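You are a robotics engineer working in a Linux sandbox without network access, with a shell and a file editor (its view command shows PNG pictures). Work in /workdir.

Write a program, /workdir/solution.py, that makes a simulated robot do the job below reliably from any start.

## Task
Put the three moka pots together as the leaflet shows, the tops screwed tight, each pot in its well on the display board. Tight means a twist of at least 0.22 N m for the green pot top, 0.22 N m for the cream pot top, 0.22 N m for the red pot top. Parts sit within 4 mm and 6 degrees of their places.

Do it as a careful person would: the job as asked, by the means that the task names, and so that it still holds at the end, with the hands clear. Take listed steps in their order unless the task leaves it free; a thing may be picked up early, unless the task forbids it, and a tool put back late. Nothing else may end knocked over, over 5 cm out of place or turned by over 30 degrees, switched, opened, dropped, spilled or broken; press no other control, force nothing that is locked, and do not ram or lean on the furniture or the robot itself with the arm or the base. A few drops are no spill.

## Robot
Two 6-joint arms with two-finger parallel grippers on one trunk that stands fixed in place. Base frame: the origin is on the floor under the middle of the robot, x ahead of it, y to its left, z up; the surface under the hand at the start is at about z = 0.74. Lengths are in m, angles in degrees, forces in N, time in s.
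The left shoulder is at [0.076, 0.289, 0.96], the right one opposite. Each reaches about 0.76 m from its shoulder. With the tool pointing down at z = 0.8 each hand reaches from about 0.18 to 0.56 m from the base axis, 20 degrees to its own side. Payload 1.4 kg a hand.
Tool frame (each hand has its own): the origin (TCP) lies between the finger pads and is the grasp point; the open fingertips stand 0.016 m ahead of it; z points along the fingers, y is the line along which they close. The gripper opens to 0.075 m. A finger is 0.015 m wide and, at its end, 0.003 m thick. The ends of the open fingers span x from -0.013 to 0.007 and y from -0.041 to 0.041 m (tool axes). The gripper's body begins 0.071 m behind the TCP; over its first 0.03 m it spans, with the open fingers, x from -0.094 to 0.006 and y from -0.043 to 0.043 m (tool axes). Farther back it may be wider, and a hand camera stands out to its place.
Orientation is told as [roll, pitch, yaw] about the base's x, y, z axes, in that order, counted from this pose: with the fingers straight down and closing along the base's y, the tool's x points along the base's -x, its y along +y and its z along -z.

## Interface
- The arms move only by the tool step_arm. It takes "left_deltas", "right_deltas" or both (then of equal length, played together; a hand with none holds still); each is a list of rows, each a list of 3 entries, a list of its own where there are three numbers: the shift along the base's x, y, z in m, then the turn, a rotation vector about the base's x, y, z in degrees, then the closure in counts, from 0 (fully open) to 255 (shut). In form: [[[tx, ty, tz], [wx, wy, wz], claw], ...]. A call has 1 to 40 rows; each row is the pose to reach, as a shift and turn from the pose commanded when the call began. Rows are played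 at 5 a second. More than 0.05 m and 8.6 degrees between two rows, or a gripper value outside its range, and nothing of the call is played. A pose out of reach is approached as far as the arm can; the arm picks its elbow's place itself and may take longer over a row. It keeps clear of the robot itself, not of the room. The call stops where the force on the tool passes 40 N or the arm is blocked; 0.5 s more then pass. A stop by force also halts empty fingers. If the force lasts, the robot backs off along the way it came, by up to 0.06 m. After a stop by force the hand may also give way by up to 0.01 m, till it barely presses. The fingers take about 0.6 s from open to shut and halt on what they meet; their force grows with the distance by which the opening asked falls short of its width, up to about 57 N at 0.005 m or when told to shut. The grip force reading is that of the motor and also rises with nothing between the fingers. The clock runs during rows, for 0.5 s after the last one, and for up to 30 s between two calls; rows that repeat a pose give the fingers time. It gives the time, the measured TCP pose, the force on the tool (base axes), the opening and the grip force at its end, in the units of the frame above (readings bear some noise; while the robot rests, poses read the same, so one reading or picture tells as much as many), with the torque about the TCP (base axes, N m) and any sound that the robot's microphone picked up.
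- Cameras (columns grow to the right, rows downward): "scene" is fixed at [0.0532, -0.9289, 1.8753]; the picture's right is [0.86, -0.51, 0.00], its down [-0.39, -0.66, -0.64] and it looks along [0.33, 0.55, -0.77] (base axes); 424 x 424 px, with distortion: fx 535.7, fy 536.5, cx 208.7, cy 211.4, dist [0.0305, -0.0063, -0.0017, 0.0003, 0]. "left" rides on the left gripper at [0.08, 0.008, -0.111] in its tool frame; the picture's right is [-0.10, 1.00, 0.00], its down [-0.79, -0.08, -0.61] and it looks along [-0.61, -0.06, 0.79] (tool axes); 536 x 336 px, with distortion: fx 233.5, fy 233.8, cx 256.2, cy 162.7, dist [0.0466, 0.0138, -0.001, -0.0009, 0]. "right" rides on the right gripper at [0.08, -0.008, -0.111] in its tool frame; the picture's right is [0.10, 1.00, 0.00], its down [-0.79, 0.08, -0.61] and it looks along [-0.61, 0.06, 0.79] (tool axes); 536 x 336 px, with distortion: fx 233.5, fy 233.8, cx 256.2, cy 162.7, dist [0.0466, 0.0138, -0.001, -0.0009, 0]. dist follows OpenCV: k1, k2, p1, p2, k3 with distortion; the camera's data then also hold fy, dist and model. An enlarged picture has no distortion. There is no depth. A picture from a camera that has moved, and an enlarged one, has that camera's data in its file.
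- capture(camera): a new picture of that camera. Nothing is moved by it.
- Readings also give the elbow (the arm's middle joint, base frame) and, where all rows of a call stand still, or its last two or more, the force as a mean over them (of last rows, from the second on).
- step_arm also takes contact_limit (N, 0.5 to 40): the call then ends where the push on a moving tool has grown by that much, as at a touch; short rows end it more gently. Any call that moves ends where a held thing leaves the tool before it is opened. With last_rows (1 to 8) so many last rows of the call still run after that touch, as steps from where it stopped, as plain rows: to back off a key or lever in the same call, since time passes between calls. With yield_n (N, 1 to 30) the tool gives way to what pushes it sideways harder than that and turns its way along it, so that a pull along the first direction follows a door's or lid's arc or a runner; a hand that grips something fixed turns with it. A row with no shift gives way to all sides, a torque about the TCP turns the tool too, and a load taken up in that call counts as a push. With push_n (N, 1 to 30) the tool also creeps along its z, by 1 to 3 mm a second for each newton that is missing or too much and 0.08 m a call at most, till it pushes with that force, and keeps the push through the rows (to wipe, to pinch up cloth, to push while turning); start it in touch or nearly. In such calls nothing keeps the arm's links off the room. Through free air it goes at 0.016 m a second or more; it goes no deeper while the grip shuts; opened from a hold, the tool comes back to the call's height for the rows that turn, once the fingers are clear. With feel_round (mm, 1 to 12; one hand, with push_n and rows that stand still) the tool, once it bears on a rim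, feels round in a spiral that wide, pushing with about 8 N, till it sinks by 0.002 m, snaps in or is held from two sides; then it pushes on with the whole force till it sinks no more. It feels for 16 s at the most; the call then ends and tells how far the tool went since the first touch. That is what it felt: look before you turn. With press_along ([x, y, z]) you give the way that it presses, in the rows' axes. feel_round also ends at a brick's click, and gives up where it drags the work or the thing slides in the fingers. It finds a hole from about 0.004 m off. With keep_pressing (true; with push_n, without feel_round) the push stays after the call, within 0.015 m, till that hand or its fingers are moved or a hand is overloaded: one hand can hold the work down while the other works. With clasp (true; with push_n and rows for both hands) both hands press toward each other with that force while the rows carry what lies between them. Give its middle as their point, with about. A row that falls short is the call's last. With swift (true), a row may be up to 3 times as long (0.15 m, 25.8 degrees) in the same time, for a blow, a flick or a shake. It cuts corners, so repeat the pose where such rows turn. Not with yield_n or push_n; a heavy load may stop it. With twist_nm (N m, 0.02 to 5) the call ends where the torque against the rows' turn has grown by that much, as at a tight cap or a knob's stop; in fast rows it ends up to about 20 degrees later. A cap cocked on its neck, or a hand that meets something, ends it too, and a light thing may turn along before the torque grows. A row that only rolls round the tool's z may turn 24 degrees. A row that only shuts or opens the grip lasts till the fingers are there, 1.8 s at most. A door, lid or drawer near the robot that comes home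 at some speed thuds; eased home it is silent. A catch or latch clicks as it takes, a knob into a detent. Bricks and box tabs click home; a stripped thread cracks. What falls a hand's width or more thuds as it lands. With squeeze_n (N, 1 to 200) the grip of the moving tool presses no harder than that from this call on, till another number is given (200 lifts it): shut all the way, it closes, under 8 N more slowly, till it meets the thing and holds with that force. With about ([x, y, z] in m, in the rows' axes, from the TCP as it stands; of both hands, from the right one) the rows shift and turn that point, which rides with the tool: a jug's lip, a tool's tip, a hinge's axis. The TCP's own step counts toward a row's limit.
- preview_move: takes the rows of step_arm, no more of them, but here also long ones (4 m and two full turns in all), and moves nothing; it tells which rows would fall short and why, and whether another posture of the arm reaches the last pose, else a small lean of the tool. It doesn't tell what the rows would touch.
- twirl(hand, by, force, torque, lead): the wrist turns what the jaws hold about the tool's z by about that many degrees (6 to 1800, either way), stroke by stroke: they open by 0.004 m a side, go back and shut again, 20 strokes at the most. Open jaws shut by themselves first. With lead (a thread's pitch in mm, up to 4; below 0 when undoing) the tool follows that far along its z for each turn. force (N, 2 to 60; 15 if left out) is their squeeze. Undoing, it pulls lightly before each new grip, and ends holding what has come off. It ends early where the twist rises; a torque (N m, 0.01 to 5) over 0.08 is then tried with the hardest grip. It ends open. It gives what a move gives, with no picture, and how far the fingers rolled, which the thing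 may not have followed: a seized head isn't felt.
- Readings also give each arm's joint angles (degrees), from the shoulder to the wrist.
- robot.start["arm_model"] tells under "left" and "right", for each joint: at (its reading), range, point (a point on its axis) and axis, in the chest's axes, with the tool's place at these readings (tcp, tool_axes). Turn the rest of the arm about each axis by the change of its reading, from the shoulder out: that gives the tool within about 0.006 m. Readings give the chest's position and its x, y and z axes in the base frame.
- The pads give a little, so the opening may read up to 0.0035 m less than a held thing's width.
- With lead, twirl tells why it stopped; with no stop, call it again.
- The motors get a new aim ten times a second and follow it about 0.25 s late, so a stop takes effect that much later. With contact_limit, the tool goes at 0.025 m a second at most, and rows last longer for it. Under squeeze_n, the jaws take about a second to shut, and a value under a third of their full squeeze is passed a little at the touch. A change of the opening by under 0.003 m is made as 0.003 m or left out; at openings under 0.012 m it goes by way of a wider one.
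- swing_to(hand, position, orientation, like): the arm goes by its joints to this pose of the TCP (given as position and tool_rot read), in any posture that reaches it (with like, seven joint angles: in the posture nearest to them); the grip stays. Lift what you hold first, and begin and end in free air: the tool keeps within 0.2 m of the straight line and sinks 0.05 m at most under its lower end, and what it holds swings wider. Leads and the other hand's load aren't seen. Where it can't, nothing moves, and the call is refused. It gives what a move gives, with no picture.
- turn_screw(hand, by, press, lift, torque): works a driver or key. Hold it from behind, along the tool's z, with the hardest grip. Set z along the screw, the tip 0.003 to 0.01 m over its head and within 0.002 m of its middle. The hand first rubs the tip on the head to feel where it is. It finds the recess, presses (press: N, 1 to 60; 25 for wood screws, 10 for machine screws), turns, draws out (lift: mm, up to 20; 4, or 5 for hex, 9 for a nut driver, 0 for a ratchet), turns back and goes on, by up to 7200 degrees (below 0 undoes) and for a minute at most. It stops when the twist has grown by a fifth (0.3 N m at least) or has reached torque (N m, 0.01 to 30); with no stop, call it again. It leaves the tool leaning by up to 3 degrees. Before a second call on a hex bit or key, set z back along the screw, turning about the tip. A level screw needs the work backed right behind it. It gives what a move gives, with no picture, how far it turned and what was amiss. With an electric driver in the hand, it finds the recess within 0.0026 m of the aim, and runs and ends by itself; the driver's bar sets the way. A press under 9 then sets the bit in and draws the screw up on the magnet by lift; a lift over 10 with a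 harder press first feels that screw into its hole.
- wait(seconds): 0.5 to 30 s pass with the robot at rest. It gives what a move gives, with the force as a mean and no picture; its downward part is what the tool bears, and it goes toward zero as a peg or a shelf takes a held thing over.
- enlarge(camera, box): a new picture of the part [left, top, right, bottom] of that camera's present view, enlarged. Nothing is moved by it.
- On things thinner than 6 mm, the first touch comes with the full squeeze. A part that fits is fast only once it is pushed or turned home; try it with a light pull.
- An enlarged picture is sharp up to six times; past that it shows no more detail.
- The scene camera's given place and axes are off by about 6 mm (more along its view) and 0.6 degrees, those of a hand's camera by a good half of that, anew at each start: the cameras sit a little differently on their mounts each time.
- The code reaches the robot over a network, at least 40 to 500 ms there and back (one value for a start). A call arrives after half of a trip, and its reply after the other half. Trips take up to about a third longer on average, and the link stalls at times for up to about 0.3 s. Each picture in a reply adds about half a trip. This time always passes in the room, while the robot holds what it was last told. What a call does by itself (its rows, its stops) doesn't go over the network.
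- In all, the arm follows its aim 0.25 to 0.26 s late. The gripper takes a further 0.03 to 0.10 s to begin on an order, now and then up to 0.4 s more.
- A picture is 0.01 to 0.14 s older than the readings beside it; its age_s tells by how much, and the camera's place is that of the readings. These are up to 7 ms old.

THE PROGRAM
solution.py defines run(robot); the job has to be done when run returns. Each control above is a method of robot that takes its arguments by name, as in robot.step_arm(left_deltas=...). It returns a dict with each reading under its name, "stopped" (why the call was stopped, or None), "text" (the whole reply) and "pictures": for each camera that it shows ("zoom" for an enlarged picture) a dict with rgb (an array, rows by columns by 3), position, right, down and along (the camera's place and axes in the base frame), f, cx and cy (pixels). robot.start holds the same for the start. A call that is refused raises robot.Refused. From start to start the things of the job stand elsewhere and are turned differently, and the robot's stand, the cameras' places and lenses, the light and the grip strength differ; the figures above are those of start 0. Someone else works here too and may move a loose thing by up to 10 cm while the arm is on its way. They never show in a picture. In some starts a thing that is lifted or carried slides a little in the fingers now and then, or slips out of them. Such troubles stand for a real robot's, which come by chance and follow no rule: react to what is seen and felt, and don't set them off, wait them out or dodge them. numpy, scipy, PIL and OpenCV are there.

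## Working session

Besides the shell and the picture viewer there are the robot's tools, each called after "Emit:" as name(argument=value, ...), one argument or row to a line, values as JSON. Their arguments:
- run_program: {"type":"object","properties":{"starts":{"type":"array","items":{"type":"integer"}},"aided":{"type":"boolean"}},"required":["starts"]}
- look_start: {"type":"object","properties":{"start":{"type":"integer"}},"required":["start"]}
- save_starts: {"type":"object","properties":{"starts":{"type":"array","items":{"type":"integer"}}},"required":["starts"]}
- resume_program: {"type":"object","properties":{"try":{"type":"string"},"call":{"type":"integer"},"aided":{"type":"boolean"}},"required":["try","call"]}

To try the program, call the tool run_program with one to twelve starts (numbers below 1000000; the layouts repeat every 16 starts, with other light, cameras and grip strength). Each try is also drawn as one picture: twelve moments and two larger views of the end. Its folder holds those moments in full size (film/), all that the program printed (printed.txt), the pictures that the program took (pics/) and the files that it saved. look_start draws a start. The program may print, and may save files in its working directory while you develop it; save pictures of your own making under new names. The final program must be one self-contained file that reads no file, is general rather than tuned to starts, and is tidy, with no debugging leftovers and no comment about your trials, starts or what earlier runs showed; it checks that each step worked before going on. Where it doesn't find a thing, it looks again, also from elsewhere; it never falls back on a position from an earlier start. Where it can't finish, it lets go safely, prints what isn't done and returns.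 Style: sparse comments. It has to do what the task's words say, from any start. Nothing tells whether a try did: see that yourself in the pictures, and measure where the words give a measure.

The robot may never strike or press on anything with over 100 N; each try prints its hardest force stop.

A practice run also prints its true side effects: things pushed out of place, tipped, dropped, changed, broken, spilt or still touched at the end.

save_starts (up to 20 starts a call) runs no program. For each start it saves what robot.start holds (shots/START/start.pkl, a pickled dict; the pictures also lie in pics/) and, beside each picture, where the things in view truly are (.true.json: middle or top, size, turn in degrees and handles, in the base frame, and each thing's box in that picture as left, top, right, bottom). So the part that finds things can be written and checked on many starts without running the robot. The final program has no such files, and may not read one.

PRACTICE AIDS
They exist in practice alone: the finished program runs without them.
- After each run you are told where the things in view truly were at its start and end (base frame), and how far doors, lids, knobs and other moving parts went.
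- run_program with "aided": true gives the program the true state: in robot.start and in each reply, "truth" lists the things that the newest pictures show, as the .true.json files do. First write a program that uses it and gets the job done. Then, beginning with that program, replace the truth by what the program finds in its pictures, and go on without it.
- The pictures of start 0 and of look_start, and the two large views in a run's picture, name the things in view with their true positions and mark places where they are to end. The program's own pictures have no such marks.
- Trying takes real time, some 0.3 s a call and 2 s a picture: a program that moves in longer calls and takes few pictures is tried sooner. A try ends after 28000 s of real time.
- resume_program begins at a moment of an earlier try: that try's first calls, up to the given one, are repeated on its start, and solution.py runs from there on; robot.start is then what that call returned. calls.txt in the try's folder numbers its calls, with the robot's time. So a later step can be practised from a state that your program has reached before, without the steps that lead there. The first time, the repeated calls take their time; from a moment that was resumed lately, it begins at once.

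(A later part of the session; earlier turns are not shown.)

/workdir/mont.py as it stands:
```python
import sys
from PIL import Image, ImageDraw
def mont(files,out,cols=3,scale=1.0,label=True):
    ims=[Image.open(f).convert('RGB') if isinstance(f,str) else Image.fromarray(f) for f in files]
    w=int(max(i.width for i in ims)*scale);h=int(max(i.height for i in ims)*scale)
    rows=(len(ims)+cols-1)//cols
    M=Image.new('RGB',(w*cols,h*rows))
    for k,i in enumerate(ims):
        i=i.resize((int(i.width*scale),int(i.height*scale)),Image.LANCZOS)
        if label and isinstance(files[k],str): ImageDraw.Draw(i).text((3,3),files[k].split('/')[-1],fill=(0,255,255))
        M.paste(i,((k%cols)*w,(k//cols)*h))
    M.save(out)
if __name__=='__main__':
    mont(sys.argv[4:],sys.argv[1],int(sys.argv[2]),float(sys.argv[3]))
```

```bash
cd /workdir && cat src/a_geom.py src/b_shapes.py src/b_shapes2.py
```

```text
import math
from collections import namedtuple

import cv2
import numpy as np
from scipy import ndimage
from scipy.spatial.transform import Rotation

UP = np.array([0.0, 0.0, 1.0])
DEG = math.pi / 180
CUBE = np.array([(x, y, z) for x in (-1, 1) for y in (-1, 1) for z in (-1, 1)], float)


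def rot(v):
    return cv2.Rodrigues(np.asarray(v, float))[0]


def rotvec(R):
    return Rotation.from_matrix(R).as_rotvec()


def rot_x(a):
    return rot((a, 0, 0))


def rot_y(a):
    return rot((0, a, 0))


def rot_z(a):
    return rot((0, 0, a))


def wrap(a):
    return (a + math.pi) % (2 * math.pi) - math.pi


def norm(v):
    return float(np.linalg.norm(v))


def unit(v):
    return np.asarray(v, float) / max(norm(v), 1e-12)


def pose(p=(0, 0, 0), R=None):
    T = np.eye(4)
    T[:3, 3] = p
    if R is not None:
        T[:3, :3] = R
    return T


def inv(T):
    return pose(-T[:3, :3].T @ T[:3, 3], T[:3, :3].T)


def apply(T, pts):
    return np.asarray(pts) @ T[:3, :3].T + T[:3, 3]


def blend(A, B, s):
    turn = rot(s * rotvec(B[:3, :3] @ A[:3, :3].T))
    return pose(A[:3, 3] + s * (B[:3, 3] - A[:3, 3]), turn @ A[:3, :3])


# ---------------------------------------------------------------- the things of the job

SIZES = ("small", "medium", "large")
COLOURS = ("green", "cream", "red")
KINDS = ("boiler", "funnel", "plate", "top", "lid")


def circle(r, z, n):
    a = np.linspace(0, 2 * math.pi, n, endpoint=False)
    c, s = np.cos(a), np.sin(a)
    return np.stack([r * c, r * s, z + 0 * a], 1), np.stack([-s, c, 0 * a], 1)


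def segment(a, b, n):
    a, b = np.asarray(a, float), np.asarray(b, float)
    return a + np.linspace(0.06, 0.94, n)[:, None] * (b - a), np.tile(unit(b - a), (n, 1))


def polygon(corners, spacing):
    return [(*segment(a, b, int(math.dist(a, b) / spacing)), 1) for a, b in zip(corners, corners[1:] + corners[:1])]


def joined(pieces):
    return (np.vstack([p[0] for p in pieces]), np.vstack([p[1] for p in pieces]),
            np.concatenate([np.full(len(p[0]), float(p[2])) for p in pieces]))


class Round:
    """A turned part, given in mm as (radius, height) above the middle of its foot."""

    def __init__(self, kind, size):
        self.kind, self.size = kind, size
        self.name = f"{(COLOURS if kind in ('top', 'lid') else SIZES)[size]} {kind}"
        n = 23.5 + 3.5 * size
        paint = ("green", "plain", "red")[size]
        if kind == "boiler":
            h, b = 52 + 8 * size, 32 + 5 * size
            profile = [(0, 0), (b - 2, 0), (b, 2), (b - 0.3, 11), (n + 2.1, h - 13), (n, h - 12),
                       (n, h - 1), (n - 0.8, h), (n - 2.7, h), (n - 2.7, 3), (0, 3)]
            rings = [(n - 2.7, h, 1), (n - 0.8, h, 0.7), (n + 2.1, h - 13, 0.7), (b, 2, 0.3)]
            flanks, patches = [3], [(n - 1.7, h, "plain")]
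        elif kind == "funnel":
            h, cup = 44 + 8 * size, 28.2 + 5 * size
            profile = [(0, 0), (4.5, 0), (4.5, cup - 9), (n - 3.9, cup), (n - 3.9, h - 1.2),
                       (n - 1, h - 1.2), (n - 1, h), (n - 5.3, h), (n - 5.3, cup), (0, cup)]
            rings = [(n - 5.3, h, 1), (n - 1, h, 1), (n - 3.9, cup, 0.5), (n - 5.3, cup, 0.3)]
            flanks, patches = [3], [(n - 3, h, "plain")]
        elif kind == "plate":
            h = 7.5
            profile = [(0, 0), (n - 8, 0), (n - 7, 2.6), (n - 0.6, 2.6), (n - 0.6, 6.6), (n - 1.5, h), (0, h)]
            rings = [(n - 7.1, h, 1), (n - 0.6, 6.6, 0.7), (n - 0.6, 2.6, 0.5)]
            flanks, patches = [], [(n - 4, h, "plain")]
        elif kind == "top":
            h = 66 + 8 * size
            profile = [(0, 16), (n + 1.2, 16), (n + 1.2, 0), (n + 3.5, 0), (n + 3.5, 18.2), (n + 0.2, 20.3),
                       (n + 7, h), (n + 4.4, h), (n - 1.6, 18.3), (6, 18.3), (3.5, h - 17.6), (0, h - 17.6)]
            rings = [(n + 4.4, h, 1), (n + 7, h, 1), (3.5, h - 17.6, 1), (n + 3.5, 18.2, 0.7),
                     (n + 0.2, 20.3, 0.6), (n + 3.5, 0, 0.3), (n - 1.6, 18.3, 0.5)]
            flanks, patches = [5], [(n + 3, h - 8, paint)]
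        else:
            h = 29
            profile = [(0, 0), (n + 2, 0), (n + 3, 5), (n + 7, 5), (n + 7, 7), (8, 14), (8, 24),
                       (7, 27), (4, 28.6), (0, h)]
            rings = [(n + 7, 7, 1), (8, 14, 0.7)]
            flanks, patches = [5], [(n, 10, paint), (6, 28, "black")]
        self.height = h / 1000
        self.profile = np.array(profile) / 1000
        self.radius = self.profile[:, 0].max()
        self.neck = n / 1000
        self.rings = [(r / 1000, z / 1000, w) for r, z, w in rings]
        self.flanks = flanks
        self.patches = [(circle(r / 1000, z / 1000, 40)[0], colour) for r, z, colour in patches]
        self.mark = np.array([0, 0, self.rings[0][1]])

    def hides(self, pts, eye):
        """Which of the points (own frame) the body hides from the eye."""
        d = eye - pts
        length = np.linalg.norm(d, axis=1, keepdims=True)
        d = d / length
        (r0, z0), (dr, dz) = self.profile[:-1].T, np.diff(self.profile, axis=0).T
        dz = np.where(dz == 0, 1e-5, dz)
        k = dr / dz
        u, v = r0 + k * (pts[:, 2:] - z0), k * d[:, 2:]
        a = (d[:, :2] ** 2).sum(1, keepdims=True) - v * v + 1e-12
        b = (pts[:, :2] * d[:, :2]).sum(1, keepdims=True) - u * v
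        disc = b * b - a * ((pts[:, :2] ** 2).sum(1, keepdims=True) - u * u)
        hit = np.zeros(len(pts), bool)
        for sign in (-1, 1):
            t = (-b + sign * np.sqrt(np.abs(disc))) / a
            s = (pts[:, 2:] + t * d[:, 2:] - z0) / dz
            hit |= ((disc > 0) & (t > 0.0003) & (t < length) & (s >= 0) & (s <= 1)).any(1)
        return hit

    def outline(self, eye, spacing=0.002):
        """Points, tangents and weights of the edges that are seen from the eye."""
        pieces = [(*circle(r, z, max(12, int(2 * math.pi * r / spacing))), w) for r, z, w in self.rings]
        for i in self.flanks:
            (r0, z0), (r1, z1) = self.profile[i], self.profile[i + 1]
            c = (r0 + (r1 - r0) / (z1 - z0) * (eye[2] - z0)) / max(norm(eye[:2]), 1e-6)
            for side in (-1, 1) if abs(c) < 0.95 else ():
                R = rot_z(math.atan2(eye[1], eye[0]) + side * math.acos(c))
                count = max(2, int((z1 - z0) * norm(eye[:2]) / norm(eye) / spacing))
                pieces.append((*segment(R @ (r0, 0, z0), R @ (r1, 0, z1), count), 0.4))
        pts, tangents, weights = joined(pieces)
        seen = ~self.hides(pts, eye)
        return pts[seen], tangents[seen], weights[seen]


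class Board:
    kind, name, patches = "board", "display board", ()
    half = np.array([0.19, 0.06])
    height, floor, radius = 0.018, 0.012, 0.2
    wells = np.array([[-0.135, 0.005, 0], [-0.005, 0.005, 0], [0.13, 0.005, 0]])
    well_radii = (0.0333, 0.0383, 0.0433)
    mark = np.array([0, 0, height])

    def hides(self, pts, eye):
        d = eye - pts
        through = pts + d * ((self.height - pts[:, 2]) / d[:, 2])[:, None]
        open_air = (np.linalg.norm(through[:, None, :2] - self.wells[:, :2], axis=2) < self.well_radii).any(1)
        return (pts[:, 2] < self.height - 0.0003) & (np.abs(through[:, :2]) < self.half).all(1) & ~open_air

    def outline(self, eye, spacing=0.002):
        pieces = []
        for centre, r in zip(self.wells, self.well_radii):
            pts, tangents = circle(r, self.height, int(4 * r / spacing))
            pieces.append((pts + centre, tangents, 1))
        corners = [(*(self.half * s), self.height) for s in ((1, 1), (-1, 1), (-1, -1), (1, -1))]
        return joined(pieces + polygon(corners, 2 * spacing))


class Leaflet:
    """The slanted card; its origin is the middle of its lower edge."""

    kind, name, patches = "leaflet", "leaflet", ()
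    half, lean, depth, height, radius = 0.21, 0.15, 0.193, 0.265, 0.25
    mark = np.array([lean, 0, height]) / 2
    facing = unit((-height, 0, lean))

    def corners(self, margin=0.0):
        ends = [self.mark + s * (norm(self.mark) + margin) * unit(self.mark) for s in (-1, -1, 1, 1)]
        return [end + (0, s * (self.half + margin), 0) for end, s in zip(ends, (-1, 1, 1, -1))]

    def hides(self, pts, eye):
        s = (pts @ self.facing) / ((pts - eye) @ self.facing)
        through = pts + s[:, None] * (eye - pts)
        return (s > 0) & (s < 1) & (np.abs(through[:, 1]) < self.half) & (through[:, 2] < self.height)

    def outline(self, eye, spacing=0.002):
        pts, tangents, weights = joined(polygon(self.corners(), 3 * spacing))
        return pts, tangents, 0.3 * weights


class Gripper:
    """The hand in its own frame: z from the TCP back to the wrist, x away from the camera."""

    kind, radius, mark = "gripper", 0.04, np.zeros(3)
    opening, tip = 0.075, 0.016
    sections = ((-16, 6, 0, 3), (10, 29, 1.3, 7.4), (40, 59, 3, 19.7), (53, 94, 4, 24), (72, 94, 4, 24))
    edges = (((-6.2, 3.4, -13), (-6.2, 6.9, 7), 12), ((-6.2, 8.5, 13), (-6.2, 19.75, 40), 16),
             ((-3, 0, -15.7), (3, 0, -15.7), 3), ((9, 0.1, -11.8), (23, 0.25, 4.45), 10),
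             ((-5.8, 0.6, -16.4), (-5.8, 1.9, -16.4), 4))

    def __init__(self, gap):
        self.gap = gap

    def on_finger(self, side, pts):
        return (np.asarray(pts) / 1000 + (0, self.gap / 2, 0)) * (1, side, 1)

    def outline(self, eye, spacing=None):
        return joined([(*segment(*self.on_finger(side, (a, b)), n), 1)
                       for side in (-1, 1) for a, b, n in self.edges])

    def solids(self):
        """Corners of the convex pieces of the fingers and the body."""
        slices = [[(x, y, z) for x in (-6.2, far) for y in (inner, outer)] for z, far, inner, outer in self.sections]
        pieces = [self.on_finger(side, a + b) for side in (-1, 1) for a, b in zip(slices, slices[1:])]
        return pieces + [np.array([(x, y, z) for x in (-0.007, 0.097) for y in (-0.045, 0.045) for z in (0.056, 0.1)])]
```

```bash
cd /workdir && cat src/c_view.py src/d_model.py
```

```text
# ---------------------------------------------------------------- pictures

def sample(image, uv):
    flat = np.asarray(uv, np.float32).reshape(-1, 2)
    rows = -(-len(flat) // 1024)
    grid = np.resize(flat, (max(rows, 1), 1024, 2))
    out = cv2.remap(image, grid, None, cv2.INTER_LINEAR, borderMode=cv2.BORDER_REPLICATE)
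    return out.reshape(-1, *image.shape[2:])[:len(flat)].reshape(*np.shape(uv)[:-1], *image.shape[2:])


def edge_field(image):
    """Edge strength, saturated, as a vector at twice the edge normal's angle."""
    tone = np.log(image + 40)
    gx, gy = cv2.Scharr(tone, -1, 1, 0, scale=1 / 32), cv2.Scharr(tone, -1, 0, 1, scale=1 / 32)
    a, b = (cv2.transform(part, np.ones((1, 3))) for part in (gx * gx - gy * gy, 2 * gx * gy))
    power = cv2.magnitude(a, b)
    level = 0.5 * power + cv2.GaussianBlur(power, (0, 0), 2) + 0.03 ** 2
    return cv2.merge([a / level, b / level])


class View:
    """A picture with its lens; all points are given in the camera's own frame."""

    def __init__(self, picture):
        self.rgb = np.asarray(picture["rgb"], np.float32)
        self.size = np.array(self.rgb.shape[1::-1])
        self.focal = np.array([picture["f"], picture.get("fy", picture["f"])])
        self.centre = np.array([picture["cx"], picture["cy"]]) - 0.5
        self.dist = np.asarray(picture.get("dist", np.zeros(5)), float)
        axes = np.array([picture["right"], picture["down"], picture["along"]]).T
        self.given = pose(picture["position"], Rotation.from_matrix(axes).as_matrix())
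        self.smooth = cv2.GaussianBlur(self.rgb, (0, 0), 0.7)
        self.clear = np.ones(self.rgb.shape[:2], np.float32)
        self.clear[:3] = self.clear[-3:] = self.clear[:, :3] = self.clear[:, -3:] = 0
        self.fields = {}

    def project(self, pts):
        pts = np.asarray(pts)
        xy = np.clip(pts[..., :2] / np.maximum(pts[..., 2:], 1e-3), -3, 3)
        if self.dist.any():
            k1, k2, p1, p2, k3 = self.dist
            x, y = xy[..., 0], xy[..., 1]
            rr = np.minimum(x * x + y * y, 2.2)
            gain = 1 + rr * (k1 + rr * (k2 + rr * k3))
            xy = np.stack([x * gain + 2 * p1 * x * y + p2 * (rr + 2 * x * x),
                           y * gain + 2 * p2 * x * y + p1 * (rr + 2 * y * y)], -1)
        return xy * self.focal + self.centre

    def rays(self, uv):
        xy = (np.asarray(uv, float).reshape(-1, 1, 2) - self.centre) / self.focal
        xy = cv2.undistortPoints(xy, np.eye(3), self.dist)[:, 0]
        return np.column_stack([xy, np.ones(len(xy))])

    def cover(self, solids):
        mask = np.zeros(self.clear.shape, np.uint8)
        for corners in solids:
            cv2.fillConvexPoly(mask, cv2.convexHull(np.round(self.project(corners)).astype(np.int32)), 1)
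        self.clear *= 1 - cv2.dilate(mask, np.ones((5, 5), np.uint8))

    def trace(self, pts, tangents):
        """Pixels and unit normals of edge points."""
        uv = self.project(pts)
        t = self.project(pts + 1e-4 * tangents) - uv
        t /= np.linalg.norm(t, axis=-1, keepdims=True) + 1e-12
        return uv, t[..., ::-1] * (1, -1)

    def field(self, blur=0.0):
        if blur not in self.fields:
            self.fields[blur] = cv2.GaussianBlur(self.field(), (0, 0), blur) if blur else edge_field(self.smooth)
        return self.fields[blur]

    def support(self, uv, normals, blur=0.0):
        f = sample(self.field(blur), uv)
        nx, ny = normals[..., 0], normals[..., 1]
        return f[..., 0] * (nx * nx - ny * ny) + f[..., 1] * 2 * nx * ny

    def edges(self, uv, normals, reach):
        """Offset of the nearest clear edge along each normal, and its weight."""
        steps = np.arange(-math.ceil(reach) - 1.5, math.ceil(reach) + 1.6, 0.5)
        line = uv[:, None] + steps[:, None] * normals[:, None]
        along = (normals[:, ::-1] * (1, -1))[:, None]
        colour = sum(sample(self.smooth, line + k * along) for k in (-1, 0, 1)) / 3
        slope = np.linalg.norm(colour[:, 3:] - colour[:, :-3], axis=2) / 1.5
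        where = (steps[3:] + steps[:-3])[1:-1] / 2
        before, here, after = slope[:, :-2], slope[:, 1:-1], slope[:, 2:]
        peak = (here >= before) & (here > after)
        best = (peak * np.sqrt(here) * np.exp(-0.5 * (where / (0.7 * reach)) ** 2)).argmax(1)
        i = np.arange(len(uv))
        a, b, c = before[i, best], here[i, best], after[i, best]
        offset = where[best] + 0.25 * np.clip((c - a) / (2 * b - a - c + 1e-6), -1, 1)
        return offset, peak[i, best] * b * b / (b * b + 50)


def shifted(T, x, pivot):
    """T moved by x: a shift, and a turn about the pivot, both in the frame that T lies in."""
    R = rot(x[3:])
    return pose(pivot + x[:3] - R @ pivot, R) @ T


def visible_outline(view, shape, T, blockers=(), spacing=0.002):
    pts, tangents, weights = shape.outline(inv(T)[:3, 3], spacing)
    pts, tangents = apply(T, pts), tangents @ T[:3, :3].T
    seen = (sample(view.clear, view.project(pts)) > 0.99) & (pts[:, 2] > 0.02)
    for other, place in blockers:
        back = inv(place)
        seen &= ~other.hides(apply(back, pts), back[:3, 3])
    share = weights[seen].sum() / max(weights.sum(), 1e-9)
    return pts[seen], tangents[seen], weights[seen], share


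def edge_slopes(view, pts, tangents, pivot):
    """Pixels and normals of edge points, and how they move along these with a motion about the pivot."""
    uv, normals = view.trace(pts, tangents)
    slope = np.stack([((view.project(pts + 1e-5 * e) - uv) * normals).sum(1) for e in np.eye(3)], 1) / 1e-5
    return uv, normals, np.hstack([slope, np.cross(pts - pivot, slope)])


def edge_equations(view, pts, tangents, weights, pivot, reach):
    """Normal equations for the small motion about the pivot that lays the points on edges."""
    uv, normals, J = edge_slopes(view, pts, tangents, pivot)
    offset, strength = view.edges(uv, normals, reach)
    w = weights * strength / (1 + (offset / (0.35 * reach)) ** 2) ** 2
    return J.T @ (J * w[:, None]), J.T @ (w * offset)


# ---------------------------------------------------------------- estimation

def spread(*sigmas):
    """Covariance of a pose from three sigmas in mm and three in degrees."""
    return np.diag((np.array(sigmas, float) * ([0.001] * 3 + [DEG] * 3)) ** 2)


def motion(A, B, point):
    """The small motion about a point that takes pose A to pose B."""
    M = B @ inv(A)
    return np.concatenate([apply(M, point) - point, rotvec(M[:3, :3])])


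def twice(R):
    return np.kron(np.eye(2), R)


def lever(arm):
    """Carries a small motion over to a pivot that lies farther by this arm."""
    M = np.eye(6)
    M[:3, 3:] = np.cross(np.eye(3), arm).T
    return M


class Filter:
    """One Kalman filter over the errors of the arms, the cameras and the things."""

    def __init__(self):
        self.cov = np.zeros((0, 0))
        self.slots = {}

    def reset(self, owner, cov):
        if owner not in self.slots:
            self.slots[owner] = slice(len(self.cov), len(self.cov) + len(cov))
            self.cov = np.pad(self.cov, (0, len(cov)))
        s = self.slots[owner]
        self.cov[s] = self.cov[:, s] = 0
        self.cov[s, s] = cov

    def loosen(self, owner, cov):
        self.cov[self.slots[owner], self.slots[owner]] += cov

    def slope(self, frame, against, point):
        """How the motion of one frame against another depends on all errors."""
        J = np.zeros((6, len(self.cov)))
        for sign, f in ((1, frame), (-1, against)):
            while f is not None:
                J[:, self.slots[f]] += sign * f.slope(point)
                f = f.parent
        return J

    def update(self, J, information, pull):
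        gain = self.cov @ J.T @ np.linalg.inv(np.eye(len(J)) + information @ J @ self.cov @ J.T)
        self.cov -= gain @ information @ J @ self.cov
        self.cov = (self.cov + self.cov.T) / 2
        change = gain @ pull
        for owner, s in self.slots.items():
            owner.correct(change[s])


class Frame:
    """An uncertain pose, in the room or riding on another frame."""

    def __init__(self, estimate, shape=None):
        self.estimate, self.shape = estimate, shape
        self.local, self.parent = None, None
        self.mark = np.zeros(3) if shape is None else shape.mark

    def put(self, local, cov, parent=None):
        self.local, self.parent = local, parent
        self.estimate.reset(self, cov)
        return self

    @property
    def pose(self):
        return self.local if self.parent is None else self.parent.pose @ self.local

    @property
    def at(self):
        return self.pose[:3, 3]

    def slope(self, point):
        M = lever(point - apply(self.pose, self.mark))
        return M if self.parent is None else M @ twice(self.parent.pose[:3, :3])

    def correct(self, x):
        self.local = shifted(self.local, x, apply(self.local, self.mark))


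class Chain:
    """The links of an arm, and the errors by which the hand's true pose differs from its reading."""

    parent = None
    axes = np.array([(0, 0, 1), (0, 1, 0), (0, 1, 0), (0, 1, 0), (1, 0, 0), (0, 0, 1)], float)
    links = np.array([(0, 0, 0), (0.02, 0, 0), (0, 0, 0.264), (0.245, 0, 0.06), (0, 0, -0.074), (0, 0, 0)])
    wrist = np.array([0.044, 0, 0.1663])
    sigmas = np.concatenate([[0.0045] * 3, [0.001] * 18, DEG * np.array(
        [2, 2, 2, 2, 2, 4] + [0.15] * 6 + [0, 1, 1, 10, 10, 0] + [0.8, 0.8])])

    def __init__(self, estimate, side, chest):
        self.base = np.asarray(chest) + (0.06, 0.3 * side, 0)
        ends = DEG * np.array([[148 * side, -88, -62, -178, -88, -118], [-173 * side, 118, 85, -2, 88, 118]])
        self.low, self.high = ends.min(0), ends.max(0)
        self.errors = np.zeros(len(self.sigmas))
        self.angles, self.pose, self.slopes = None, None, None
        estimate.reset(self, np.diag(self.sigmas ** 2))

    def frames(self, q, shifts=np.zeros((7, 3)), lean=(0, 0)):
        out = [pose(self.base, rot((*lean, 0)))]
        for link, shift, axis, angle in zip(self.links, shifts, self.axes, q):
            out.append(out[-1] @ pose(link + shift, rot(axis * angle)))
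        return out[1:] + [out[-1] @ pose(shifts[6] - self.wrist)]

    def solve(self, T):
        """Joint angles of a pose as it is read; None if it is too far."""
        w = apply(T, self.wrist) - self.base
        swing = math.atan2(w[1], w[0])
        M = rot_z(-swing) @ T[:3, :3]
        pitch = math.atan2(M[0, 2], M[2, 2])
        upper, fore, drop = self.links[2, 2], norm(self.links[3]), -self.links[4, 2]
        r, z = norm(w[:2]) - self.links[1, 0] + drop * math.sin(pitch), w[2] + drop * math.cos(pitch)
        d = math.hypot(r, z)
        if not 0.05 < d < upper + fore:
            return None
        shoulder = math.atan2(r, z) - math.acos((upper ** 2 + d * d - fore ** 2) / (2 * upper * d))
        elbow = (math.asin((upper ** 2 + fore ** 2 - d * d) / (2 * upper * fore))
                 + math.atan2(self.links[3, 2], self.links[3, 0]))
        return np.array([swing, shoulder, elbow, pitch - shoulder - elbow,
                         -math.asin(np.clip(M[1, 2], -1, 1)), math.atan2(M[1, 0], M[1, 1])])

    def truly(self, q, errors=None):
        shifts, offsets, gains, sags, lean = np.split(self.errors if errors is None else errors, (21, 27, 33, 39))
        frames = np.array(self.frames(q))
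        axes = np.einsum("kij,kj->ki", frames[:6, :3, :3], self.axes)
        loads = np.cross(axes, apply(frames[6], (0.044, 0, 0.1)) - frames[:6, :3, 3])[:, 2]
        return self.frames(q + offsets + gains * q + sags * loads, shifts.reshape(7, 3), lean)[6]

    def reading_for(self, T):
        """The pose to command so that the hand truly gets to T; None if it is too far."""
        aim = T
        for _ in range(4):
            q = self.solve(aim)
            if q is None:
                return None
            aim = aim @ inv(self.truly(q)) @ T
        return aim

    def set(self, q):
        self.angles, self.pose, self.slopes = q, self.truly(q), None

    def slope(self, point):
        if self.slopes is None:
            self.slopes = np.array([motion(self.pose, self.truly(self.angles, self.errors + e), self.pose[:3, 3])
                                    for e in 1e-5 * np.eye(len(self.errors))]).T / 1e-5
        return lever(point - self.pose[:3, 3]) @ self.slopes

    def correct(self, x):
        self.errors += x
        self.pose = self.truly(self.angles)


def search(view, pts, tangents, weights, pivot, cov, count=120, step=1.5):
    """The likely motion about the pivot that lays the outline best on the picture's edges."""
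    pick = slice(None, None, max(1, len(pts) // count))
    pts, tangents, weights = pts[pick], tangents[pick], weights[pick] / weights[pick].sum()
    values, vectors = np.linalg.eigh(cov)
    root = vectors * np.sqrt(np.maximum(values, 0))
    J = edge_slopes(view, pts, tangents, pivot)[2] @ root
    values, vectors = np.linalg.eigh(2 * J.T @ (J * weights[:, None]))
    pixels, ways = np.sqrt(np.maximum(values[3:], 1e-9)), (root @ vectors[:, 3:]).T
    best, extent, pitch = np.zeros(3), 3.5 * pixels, step
    while np.prod(2 * (extent // pitch) + 1) > 6000:
        pitch *= 1.2
    while True:
        axes = [np.arange(-(e // pitch), e // pitch + 1) * pitch / p for e, p in zip(extent, pixels)]
        grid = best + np.stack(np.meshgrid(*axes), -1).reshape(-1, 3)
        x = grid @ ways
        R = Rotation.from_rotvec(x[:, 3:]).as_matrix().transpose(0, 2, 1)
        traced = view.trace((pts - pivot) @ R + (pivot + x[:, :3])[:, None], tangents @ R)
        score = view.support(*traced, 0.9 * 1.5 ** round(math.log(pitch / step, 1.5))) @ weights
        best = grid[(score * np.exp(-0.015 * (grid ** 2).sum(1))).argmax()]
        if pitch <= step:
            return best @ ways
        extent, pitch = np.minimum(extent, 1.5 * pitch), max(step, pitch / 2.5)


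Fit = namedtuple("Fit", "motion information pull quality share")


def fit(view, shape, T, cov, blockers=()):
    """Lays a shape that is expected at T (camera frame) on the picture.

    Gives its motion, the information and pull of its edges, their quality and the share of it in view.
    """
    pivot = apply(T, shape.mark)
    spacing = float(np.clip(3 * norm(pivot) / view.focal[0], 0.001, 0.003))
    pts, tangents, weights, share = visible_outline(view, shape, T, blockers, spacing)
    if len(pts) < 20:
        return None
    x = search(view, pts, tangents, weights, pivot, cov)
    for reaches in ((3, 2.2), (1.8, 1.5, 1.5)):
        placed = shifted(T, x, pivot)
        pts, tangents, weights, share = visible_outline(view, shape, placed, blockers, spacing)
        if len(pts) < 20:
            return None
        for reach in reaches:
            M = shifted(T, x, pivot) @ inv(placed)
            outline = apply(M, pts), tangents @ M[:3, :3].T
            information, pull = edge_equations(view, *outline, weights, pivot + x[:3], reach)
            pull = pull + information @ x
            x = cov @ np.linalg.solve(np.eye(6) + information @ cov, pull)
    quality = float(view.support(*view.trace(*outline)) @ weights / weights.sum())
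    return Fit(x, information, pull, quality, share)
```

```bash
cd /workdir && cat src/e_camera.py src/f_arm.py src/g_find.py
```

```text
Sight = namedtuple("Sight", "quality share credible")


def in_line(shape, mark, other, other_mark):
    """Whether two shapes with these marks (camera frame) may overlap in a picture."""
    sizes = sum(math.hypot(s.radius, s.mark[2]) / norm(m) for s, m in ((shape, mark), (other, other_mark)))
    return norm(unit(mark) - unit(other_mark)) < sizes


class Camera(Frame):
    def __init__(self, estimate, robot, name):
        super().__init__(estimate)
        self.robot, self.name = robot, name

    def picture(self, box=None):
        if box is None:
            return View(self.robot.capture(camera=self.name)["pictures"][self.name])
        return View(self.robot.enlarge(camera=self.name, box=[int(b) for b in box])["pictures"]["zoom"])

    def mosaic(self, area):
        """One sharp picture of the points of an area, put together from enlarged ones."""
        whole = self.picture()
        seen = apply(inv(whole.given), area)
        uv = whole.project(seen)
        uv = uv[((uv > 0) & (uv < whole.size - 1)).all(1)]
        zoom = float(np.clip(np.median(seen[:, 2]) / whole.focal[0] / 0.0008, 2, 5))
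        low, side = np.floor(uv.min(0)), int(whole.size.min() / zoom)
        size = tuple(int(n) for n in (uv.max(0) - low) * zoom)
        f, centre = whole.focal[0] * zoom, (whole.centre - low) * zoom
        total = np.zeros((*size[::-1], 4), np.float32)
        for cell in np.unique((uv - low) // (side - 8), axis=0):
            corner = np.clip(low + cell * (side - 8) - 4, 0, whole.size - side)
            tile = self.picture([*corner, *(corner + side)])
            fade = np.minimum(cv2.distanceTransform(tile.clear.astype(np.uint8), cv2.DIST_C, 3), 12)[..., None]
            scale = f / tile.focal[0]
            warp = np.column_stack([scale * np.eye(2), centre - scale * tile.centre])
            total += cv2.warpAffine(np.dstack([tile.rgb * fade, fade]), warp, size)
        right, down, along, position = whole.given[:3].T
        view = View({"rgb": total[..., :3] / np.maximum(total[..., 3:], 1e-3), "f": f, "cx": centre[0] + 0.5,
                     "cy": centre[1] + 0.5, "right": right, "down": down, "along": along, "position": position})
        view.clear *= total[..., 3] > 3
        return view

    def expectation(self, thing, point=None):
        J = twice(self.pose[:3, :3].T) @ self.estimate.slope(
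            thing, self, apply(thing.pose, thing.mark) if point is None else point)
        return J, J @ self.estimate.cov @ J.T

    def in_view(self, view, things):
        """The things that reach into the picture, each with its pose and with what may hide it."""
        back = inv(self.pose)
        poses = {t: back @ t.pose for t in things}
        marks = {t: apply(T, t.mark) for t, T in poses.items()}
        found = []
        for t in things:
            outside = np.abs(view.project(marks[t]) - view.size / 2) - view.size / 2
            if marks[t][2] > 0.03 and outside.max() < view.focal[0] * t.shape.radius / marks[t][2]:
                near = [o for o in things if o is not t and in_line(t.shape, marks[t], o.shape, marks[o])]
                found.append((t, poses[t], [(o.shape, poses[o]) for o in near]))
        return found

    def align(self, view, things):
        """A first, coarse fit of the camera to all that it sees."""
        found = self.in_view(view, things)
        outlines = [visible_outline(view, t.shape, T, blockers) for t, T, blockers in found]
        if sum(len(o[0]) for o in outlines) < 40:
            return
        pts, tangents, weights = (np.concatenate([o[k] for o in outlines]) for k in range(3))
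        pivot = pts.mean(0)
        J = sum(self.expectation(f[0], apply(self.pose, pivot))[0] * len(o[0]) for f, o in zip(found, outlines)) / len(pts)
        cov = J @ self.estimate.cov @ J.T
        slopes = edge_slopes(view, pts, tangents, pivot)[2]
        information = slopes.T @ slopes / len(pts)
        if np.trace(information @ cov) > 3 ** 2:
            x = search(view, pts, tangents, weights, pivot, cov, 400)
            self.estimate.update(J, information / 2, information @ x / 2)

    def measure(self, view, thing, blockers=()):
        """Fits one thing and, if the fit is credible, learns from it."""
        J, cov = self.expectation(thing)
        T = inv(self.pose) @ thing.pose
        floor = spread(0.15, 0.15, 0.5, 0.3, 0.3, 0.3) * max(1.0, norm(T[:3, 3]) / view.focal[0] / 0.0005) ** 2
        result = fit(view, thing.shape, T, cov + 4 * floor, blockers)
        if result is None:
            return Sight(0.0, 0.0, False)
        _, information, pull, quality, share = result
        damping = np.linalg.inv(np.eye(6) + information @ floor)
        information, pull = damping @ information, damping @ pull
        x = np.linalg.solve(information + np.linalg.inv(100 * (cov + floor)), pull)
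        surprise = x @ np.linalg.solve(np.eye(6) + information @ cov, information @ x)
        credible = quality > 0.25 and share > 0.2 and surprise < 40
        if credible:
            self.estimate.update(J, information, pull)
        self.debug = (x, surprise)
        return Sight(quality, share, credible)

    def observe(self, view, things):
        self.align(view, [t for t in things if t.parent is None])
        found = self.in_view(view, things)
        found.sort(key=lambda f: -f[0].shape.radius / norm(f[1][:3, 3]))
        return {thing: self.measure(view, thing, blockers) for thing, _, blockers in found}


# ---------------------------------------------------------------- the arms

def reading(reply, side):
    return pose(reply[side + "_position"], Rotation.from_euler("xyz", reply[side + "_tool_rot"], True).as_matrix())


def distance(A, B, shift, turn):
    """The way from A to B, counted in steps of this shift (m) or turn (degrees)."""
    return max(norm(B[:3, 3] - A[:3, 3]) / shift, norm(rotvec(B[:3, :3] @ A[:3, :3].T)) / DEG / turn)


class Arm:
    def __init__(self, robot, estimate, name):
        self.robot, self.name, self.side = robot, name, 1 if name == "left" else -1
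        self.chain = Chain(estimate, self.side, robot.start["chest position"])
        self.fingers = Frame(estimate, Gripper(Gripper.opening)).put(np.eye(4), np.zeros((6, 6)), self.chain)
        self.note(robot.start)
        self.command, self.claw = self.read, 0
        self.mount = inv(self.read) @ View(robot.start["pictures"][name]).given
        self.camera = Camera(estimate, robot, name).put(self.mount, spread(2.7, 2.7, 3, 0.25, 0.25, 0.25), self.chain)

    def note(self, reply):
        self.reply = reply
        self.read = reading(reply, self.name)
        self.force = np.array(reply[self.name + "_contact_force"])
        self.torque = np.array(reply[self.name + "_torque"])
        self.gap = self.fingers.shape.gap = reply[self.name + "_finger_gap"]
        self.chain.set(self.chain.solve(self.read))

    @property
    def pose(self):
        return self.chain.pose

    def picture(self, box=None):
        """A picture of the hand's camera, with the fingers measured and then masked."""
        view = self.camera.picture(box)
        self.read = view.given @ inv(self.mount)
        self.chain.set(self.chain.solve(self.read))
        self.camera.measure(view, self.fingers)
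        view.cover([apply(inv(self.camera.local), corners) for corners in self.fingers.shape.solids()])
        return view

    def solids(self, q=None):
        """Corners of boxes round the arm's links."""
        frames = self.chain.frames(self.chain.angles if q is None else q)
        joints = [self.chain.base - 0.05 * UP] + [T[:3, 3] for T in frames[1:5]]
        links = [np.vstack([a + 0.04 * CUBE, b + 0.04 * CUBE]) for a, b in zip(joints, joints[1:])]
        hand = [(0.045, 0, 0.1) + CUBE * (0.06, 0.065, 0.115), (-0.05, 0, 0.122) + CUBE * (0.06, 0.03, 0.025)]
        return links + [apply(frames[6], corners) for corners in hand]

    def play(self, aims, **options):
        """Plays poses, given as they are read, as rows; tells why it stopped early."""
        for k in range(0, len(aims), 40):
            rows = [[(T[:3, 3] - self.command[:3, 3]).tolist(),
                     (rotvec(T[:3, :3] @ self.command[:3, :3].T) / DEG).tolist(), self.claw] for T in aims[k:k + 40]]
            reply = self.robot.step_arm(**{self.name + "_deltas": rows}, **options)
            self.note(reply)
            self.command = aims[k:k + 40][-1]
            if reply["stopped"]:
                self.command = self.read
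                return reply["stopped"]
        return None

    def line(self, aim, shift=0.03, turn=7, **options):
        n = max(1, math.ceil(distance(self.command, aim, shift, turn)))
        return self.play([blend(self.command, aim, (i + 1) / n) for i in range(n)], **options)

    def move(self, T, shift=0.03, turn=7, **options):
        return self.line(self.chain.reading_for(T), shift, turn, **options)

    def swing(self, T):
        return self.bend(self.chain.solve(self.chain.reading_for(T)))

    def bend(self, q1):
        q0, n = self.chain.solve(self.command), 1
        while True:
            aims = [self.chain.frames(q0 + (q1 - q0) * i / n)[6] for i in range(n + 1)]
            worst = max(distance(a, b, 0.04, 8) for a, b in zip(aims, aims[1:]))
            if worst < 1:
                return self.play(aims[1:])
            n = math.ceil(n * worst + 0.01)

    def nudge(self, T, shift=0.01, turn=3, **options):
        """Moves by what is left from where the hand is to T."""
        aim = self.chain.reading_for(T)
        return self.line(pose(self.command[:3, 3] + aim[:3, 3] - self.read[:3, 3],
                              aim[:3, :3] @ self.read[:3, :3].T @ self.command[:3, :3]), shift, turn, **options)

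    def grip(self, gap, rows=1, **options):
        self.claw = int(np.clip(round(255 * (1 - gap / Gripper.opening)), 0, 255))
        return self.play([self.command] * rows, **options)


# ---------------------------------------------------------------- finding things

TABLE = 0.74
CELL = 0.0012
GRID = np.stack(np.meshgrid(np.arange(0.13, 0.86, CELL), np.arange(-0.76, 0.76, CELL), indexing="ij"), -1)


def from_above(view, camera_pose, z):
    """The picture's edges, and where it shows anything, laid on a level plane."""
    coarse = GRID[::8, ::8]
    seen = apply(inv(camera_pose), np.dstack([coarse, np.full(coarse.shape[:2], z)]))
    uv = np.where(seen[..., 2:] > 0.02, view.project(seen), -1e4).astype(np.float32)
    uv = cv2.warpAffine(uv, 8 * np.eye(2, 3), GRID.shape[1::-1], borderValue=(-1e4, -1e4))
    clear = cv2.erode(cv2.remap(view.clear, uv, None, cv2.INTER_NEAREST), None)
    return edge_field(cv2.remap(view.smooth, uv, None, cv2.INTER_LINEAR)) * clear[..., None], clear


def match(field, pts, tangents):
    """How well level edges fit with their origin at each cell of the plane."""
    cells = np.round(pts[:, :2] / CELL).astype(int)
    half = np.abs(cells).max(0) + 3
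    angle = 2 * np.arctan2(-tangents[:, 1], tangents[:, 0])
    score = 0
    for k, part in enumerate((np.cos(angle), np.sin(angle))):
        kernel = np.zeros(2 * half + 1, np.float32)
        np.add.at(kernel, tuple((cells + half).T), part / len(pts))
        score = score + cv2.filter2D(field[..., k], -1, cv2.GaussianBlur(kernel, (0, 0), 0.7),
                                     borderType=cv2.BORDER_CONSTANT)
    return score


def peaks(score, count, least):
    cells = np.argwhere((score == cv2.dilate(score, np.ones((21, 21)))) & (score > least))
    return [(score[i, j], GRID[i, j]) for i, j in sorted(cells, key=lambda c: -score[tuple(c)])[:count]]


class Shot:
    """A picture, and where its camera was as far as is known by now."""

    def __init__(self, view, camera):
        self.view, self.camera = view, camera
        self.angles = None if camera.parent is None else camera.parent.angles

    @property
    def pose(self):
        return self.camera.local if self.angles is None else self.camera.parent.truly(self.angles) @ self.camera.local

    def observe(self, things):
        chain = self.camera.parent
        if chain is None:
            return self.camera.observe(self.view, things)
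        present = chain.angles
        chain.set(self.angles)
        sights = self.camera.observe(self.view, things)
        chain.set(present)
        return sights

    def colours(self, pts):
        """The picture's colours at points of the room, and whether they are in view."""
        seen = apply(inv(self.pose), pts)
        uv = self.view.project(seen)
        return sample(self.view.smooth, uv), (sample(self.view.clear, uv) > 0.99) & (seen[..., 2] > 0.02)


def right_colour(shot, shape, T):
    eye = apply(inv(T), shot.pose[:3, 3])
    for pts, wanted in shape.patches:
        colours, seen = shot.colours(apply(T, pts))
        seen &= ~shape.hides(pts, eye)
        if seen.sum() > 5:
            r, g, b = np.median(colours[seen], 0)
            found = "green" if g > 1.05 * max(r, b) + 3 else "red" if g < 0.4 * r else "plain"
            if (max(r, g, b) > 110) if wanted == "black" else (found != wanted):
                return False
    return True


def judge(shots, shape, T, others, slack=2.0):
    """How well all the pictures bear out that the shape stands at T."""
    total, weight = 0.0, 0.3
    for shot in shots:
        back = inv(shot.pose)
        M = twice(back[:3, :3])
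        mark = apply(back @ T, shape.mark)
        blockers = [(o.shape, back @ o.pose) for o in others if in_line(shape, mark, o.shape, apply(back @ o.pose, o.mark))]
        result = fit(shot.view, shape, back @ T, M @ spread(slack, slack, slack / 2, 0, 0, 0) @ M.T, blockers)
        if result is not None:
            share = result.share * min(1.0, 0.001 * shot.view.focal[0] / norm(mark))
            total += share * result.quality * (1 if right_colour(shot, shape, T) else 0.4)
            weight += share
    return total / weight


def round_guesses(shots, shape, foot, count):
    rim = shape.mark[2]
    rings = joined([(*circle(r, z, 150), 1) for r, z, _ in shape.rings if abs(z - rim) < 0.002])
    total, weight = 0, 0.5
    for shot in shots:
        field, clear = from_above(shot.view, shot.pose, foot + rim)
        score = match(field, *rings[:2])
        total = total + 0.3 * score + 0.7 * cv2.dilate(score, None)
        weight = weight + cv2.blur(clear, (40, 40))
    return [pose((*xy, foot)) for _, xy in peaks(total / weight, count, 0.12)]


def board_guess(shots, board):
    planes = [from_above(shot.view, shot.pose, TABLE + board.height) for shot in shots]
    field = cv2.GaussianBlur(sum(p[0] for p in planes) / (sum(p[1] for p in planes) + 0.3)[..., None], (0, 0), 1)
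    pts, tangents, _ = board.outline(None, 0.004)
    turns = np.array([rot_z(a) for a in np.arange(0, 360, 0.5) * DEG])
    tx, ty = np.moveaxis(tangents @ turns.transpose(0, 2, 1), 2, 0)[:2]
    guesses = []
    for well, radius in zip(board.wells, board.well_radii):
        for _, xy in peaks(match(field, *circle(radius, 0, 150)), 8, 0.05):
            cells = (((pts - well) @ turns.transpose(0, 2, 1))[..., :2] + xy - GRID[0, 0]) / CELL
            f = sample(field, cells[..., ::-1])
            score = (f[..., 0] * (tx * tx - ty * ty) - 2 * f[..., 1] * tx * ty).mean(1)
            guesses.append((score.max(), pose((*xy, TABLE), turns[score.argmax()]) @ pose(-well)))
    return max(guesses, key=lambda g: g[0])[1] if guesses else None


def leaflet_guess(shots, leaflet):
    inner, outer = (np.vstack([segment(a, b, 10)[0] for a, b in zip(c, c[1:] + c[:1])])
                    for c in (leaflet.corners(-0.016), leaflet.corners(0.016)))
    best, steps = np.array([0.65, 0, 0]), np.array([0.015, 0.025, 3 * DEG])
    for count, band in ((12, 1), (4, 0.6), (4, 0.25)):
        grid = best + steps * np.stack(np.meshgrid(*[np.arange(-count, count + 1)] * 3), -1).reshape(-1, 3)
        turns = Rotation.from_rotvec(-grid[:, 2:] * UP).as_matrix()
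        places = np.column_stack([grid[:, :2], np.full(len(grid), TABLE)])[:, None]
        score = 0
        for shot in shots:
            (a, seen_a), (b, seen_b) = (shot.colours((inner + outer + s * band * (outer - inner)) / 2 @ turns + places)
                                        for s in (-1, 1))
            score = score + (np.clip((a - b).min(2), -60, 60) * (seen_a & seen_b)).sum(1)
        best, steps = grid[score.argmax()], steps / 3
    return pose((*best[:2], TABLE), rot_z(best[2]))
```

```bash
cd /workdir && cat off.py t4.py exp_survey.py mk.sh embed.py
```

```text
import glob,pickle,time,sys,json
for f in sorted(glob.glob('/workdir/src/*.py')): exec(compile(open(f).read(),f,'exec'))
from mont import mont
np.set_printoptions(precision=2,suppress=True,linewidth=190)
def tsize(n): return 0 if ('small' in n or 'green' in n) else 1 if ('medium' in n or 'cream' in n) else 2
def tshape(n): return Board() if 'board' in n else Round(n.split()[-1],tsize(n))
def tpose(t):
    c=np.array(t['centre']);c[2]=t['foot_top_z'][0];R=rot_z(t['yaw']*DEG)
    if 'pot top' in t['name']: c-=R@(.011,0,0)
    return pose(c,R)
def rd(r,h): return pose(r[h+'_position'],Rotation.from_euler('xyz',r[h+'_tool_rot'],degrees=True).as_matrix())
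def draw(view,pts,im=None,s=1,col=(0,255,255)):
    if im is None: im=cv2.resize(view.rgb.astype(np.uint8),None,fx=s,fy=s,interpolation=cv2.INTER_CUBIC)
    for u in np.round((view.project(pts)+.5)*s-.5).astype(int):
        if 0<=u[0]<im.shape[1] and 0<=u[1]<im.shape[0]: im[u[1],u[0]]=col
    return im
def unpack(p):
    v=View(p);v.clear=p['clear'].astype(np.float32);return v
def survey(k):
    d=pickle.load(open(glob.glob(f'/workdir/runs/01[67]_start{k}/survey.pkl')[0],'rb'))
    d['truth']={tshape(t['name']).name:tpose(t) for t in json.load(open(f'/workdir/shots/{k%16}/pics/000_scene.true.json'))['things']}
    return d
class Fake:
    def __init__(s,start): s.start=start
def setup(k,calib=False):
    d=survey(k);E=Filter();arms={h:Arm(Fake(d['start']),E,h) for h in ('left','right')};v=unpack(d['mosaic'])
    sc=Camera(E,None,'scene').put(v.given,spread(6,6,6,.5,.5,.5))
    for a,q in zip(arms.values(),d['q']): v.cover([apply(inv(v.given),c) for c in a.solids(q)])
    shots=[Shot(v,sc)]
    for h,gap,p in d['hand']:
        a=arms[h];a.camera.picture=lambda box=None:View(p);shots.append(Shot(a.picture(),a.camera))
    T={s.name:Frame(E,s) for s in [Board()]+[Round(kd,i) for kd in KINDS for i in range(3)]}
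    if calib:
        for n,t in T.items(): t.put(d['truth'][n],spread(1,1,.3,.05,.05,.5 if t.shape.kind=='board' else 0))
        d['sights']=[s.observe(list(T.values())) for s in shots]
    return d,E,arms,shots,T
cv2.setNumThreads(1)
from off import *
cv2.setNumThreads(1)
FEET={'plate':(.018,),'funnel':(0,.006)}
def detect(shots,wanted,others,count):
    H=[]
    for t in wanted:
        for f in FEET.get(t.shape.kind,(0,)):
            H+=[(judge(shots,t.shape,T,others),t,T) for T in round_guesses(shots,t.shape,TABLE+f,count)]
    return sorted(H,key=lambda h:-h[0])
def assign(H):
    out={}
    for s,t,T in H:
        if t not in out and s>.35 and all(norm(T[:2,3]-U[:2,3])>.8*(t.shape.radius+o.shape.radius) for o,(_,U) in out.items()): out[t]=(s,T)
    return out
res={}
for k in map(int,sys.argv[2:]):
    d=survey(k);tr=d['truth'];E=Filter();arms={h:Arm(Fake(d['start']),E,h) for h in ('left','right')};v=unpack(d['mosaic']);t0=time.time()
    sc=Camera(E,None,'scene').put(v.given,spread(6,6,6,.5,.5,.5))
    for a,q in zip(arms.values(),d['q']): v.cover([apply(inv(v.given),c) for c in a.solids(q)])
    shots=[Shot(v,sc)]
    for h,gap,p in d['hand']:
        a=arms[h];a.camera.picture=lambda box=None:View(p);shots.append(Shot(a.picture(),a.camera))
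    B,L=Frame(E,Board()),Frame(E,Leaflet());parts=[Frame(E,Round(kd,i)) for kd in KINDS for i in range(3)];line=''
    for use in (shots[:1],shots):
        big=[]
        for t,g in ((B,board_guess),(L,leaflet_guess)):
            T=g(use,t.shape);s=judge(use,t.shape,T,[],4);line+=' %s %.2f'%(t.shape.kind[0],s)
            if s>.3: big.append(t.put(T,spread(10,10,.3,.05,.05,1.5)))
        H=detect(use,parts,big,5 if len(use)==1 else 3);A=assign(H)
        for t,(s,T) in A.items(): t.put(T,spread(10,10,2 if t.shape.kind=='funnel' else .3,.05,.05,0))
        line+=' n%d wrong %s'%(len(A),[t.shape.name for t in A if norm(t.at-tr[t.shape.name][:3,3])>.04])
        for s in shots: s.observe(big+list(A))
    err=np.array([t.at-tr[t.shape.name][:3,3] for t in [B]+list(A)])*1e3
    print(k,'%.0fs'%(time.time()-t0),line,'min %.2f'%min(s for s,_ in A.values()),'err',err.mean(0),np.abs(err-err.mean(0)).max(0),'leaf',L.at[:2]*1e3,'%.1f'%(math.atan2(L.pose[1,0],L.pose[0,0])/DEG),flush=True)
    res[k]=[(s,t.shape.name,min(tr,key=lambda n:norm(tr[n][:2,3]-T[:2,3])),min(norm(tr[n][:2,3]-T[:2,3]) for n in tr)) for s,t,T in H]
pickle.dump(res,open(sys.argv[1],'wb'))
TABLE=.74
AREA=np.array([(x,y,TABLE+z) for x in np.arange(.16,.82,.02) for y in np.arange(-.72,.72,.02) for z in (0,.07)])
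def pack(v):
    r,d,a,p=v.given[:3].T
    return dict(rgb=np.clip(v.rgb+.5,0,255).astype(np.uint8),f=v.focal[0],fy=v.focal[1],cx=v.centre[0]+.5,cy=v.centre[1]+.5,dist=v.dist,right=r,down=d,along=a,position=p,clear=v.clear>.5)
def run(robot):
    E=Filter();arms=[Arm(robot,E,'left'),Arm(robot,E,'right')];v0=View(robot.start['pictures']['scene'])
    sc=Camera(E,robot,'scene').put(v0.given,spread(6,6,6,.5,.5,.5));out=dict(hand=[],start={k:v for k,v in robot.start.items()})
    for a in arms:
        def hidden(q):
            v=View(robot.start['pictures']['scene']);v.cover([apply(inv(v.given),c) for c in a.solids(q)])
            return -sample(v.clear,v.project(apply(inv(v.given),AREA))).sum()+10*abs(q[0])
        q=min((np.radians([s*a.side,-15,25,-10,0,0]) for s in (50,80,110,135)),key=hidden)
        a.move(up(a.pose,1.0-a.pose[2,3]));print(q[0]/DEG,a.bend(q))
    out['q']=[a.chain.angles for a in arms]
    out['whole']=pack(sc.picture());out['mosaic']=pack(sc.mosaic(AREA))
    for a in arms:
        q0=a.chain.angles
        for s,r,t in ((45,.24,8),(15,.33,28),(-30,.33,28),(-45,.27,5)):
            y=s*a.side*DEG;st=a.swing(hp(a.chain.base+rot_z(y)@(r,0,.03),y,t*DEG))
            if st: print(st)
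            out['hand'].append((a.name,a.gap,pack(a.camera.picture())))
        a.bend(q0)
    pickle.dump(out,open('survey.pkl','wb'))
#!/bin/bash
# mk.sh exp.py [state.pkl]
cd /workdir; (cat src/[a-f]_*.py xlib.py; if [ -n "$2" ]; then python embed.py $2; else echo STATE=None; fi; cat "$1") > solution.py
import sys,pickle,base64,zlib,re
import numpy as np
f=sys.argv[1];S=pickle.load(open(f,'rb'))
st=pickle.load(open('/workdir/shots/%s/start.pkl'%re.search(r'start(\d+)',f).group(1),'rb'))
for p in st['pictures'].values(): p['rgb']=np.zeros((8,8,3),np.uint8)
st.pop('truth',None);S['start']=st
print('import base64,zlib\nSTATE=pickle.loads(zlib.decompress(base64.b64decode(%r)))'%base64.b64encode(zlib.compress(pickle.dumps(S))))
```

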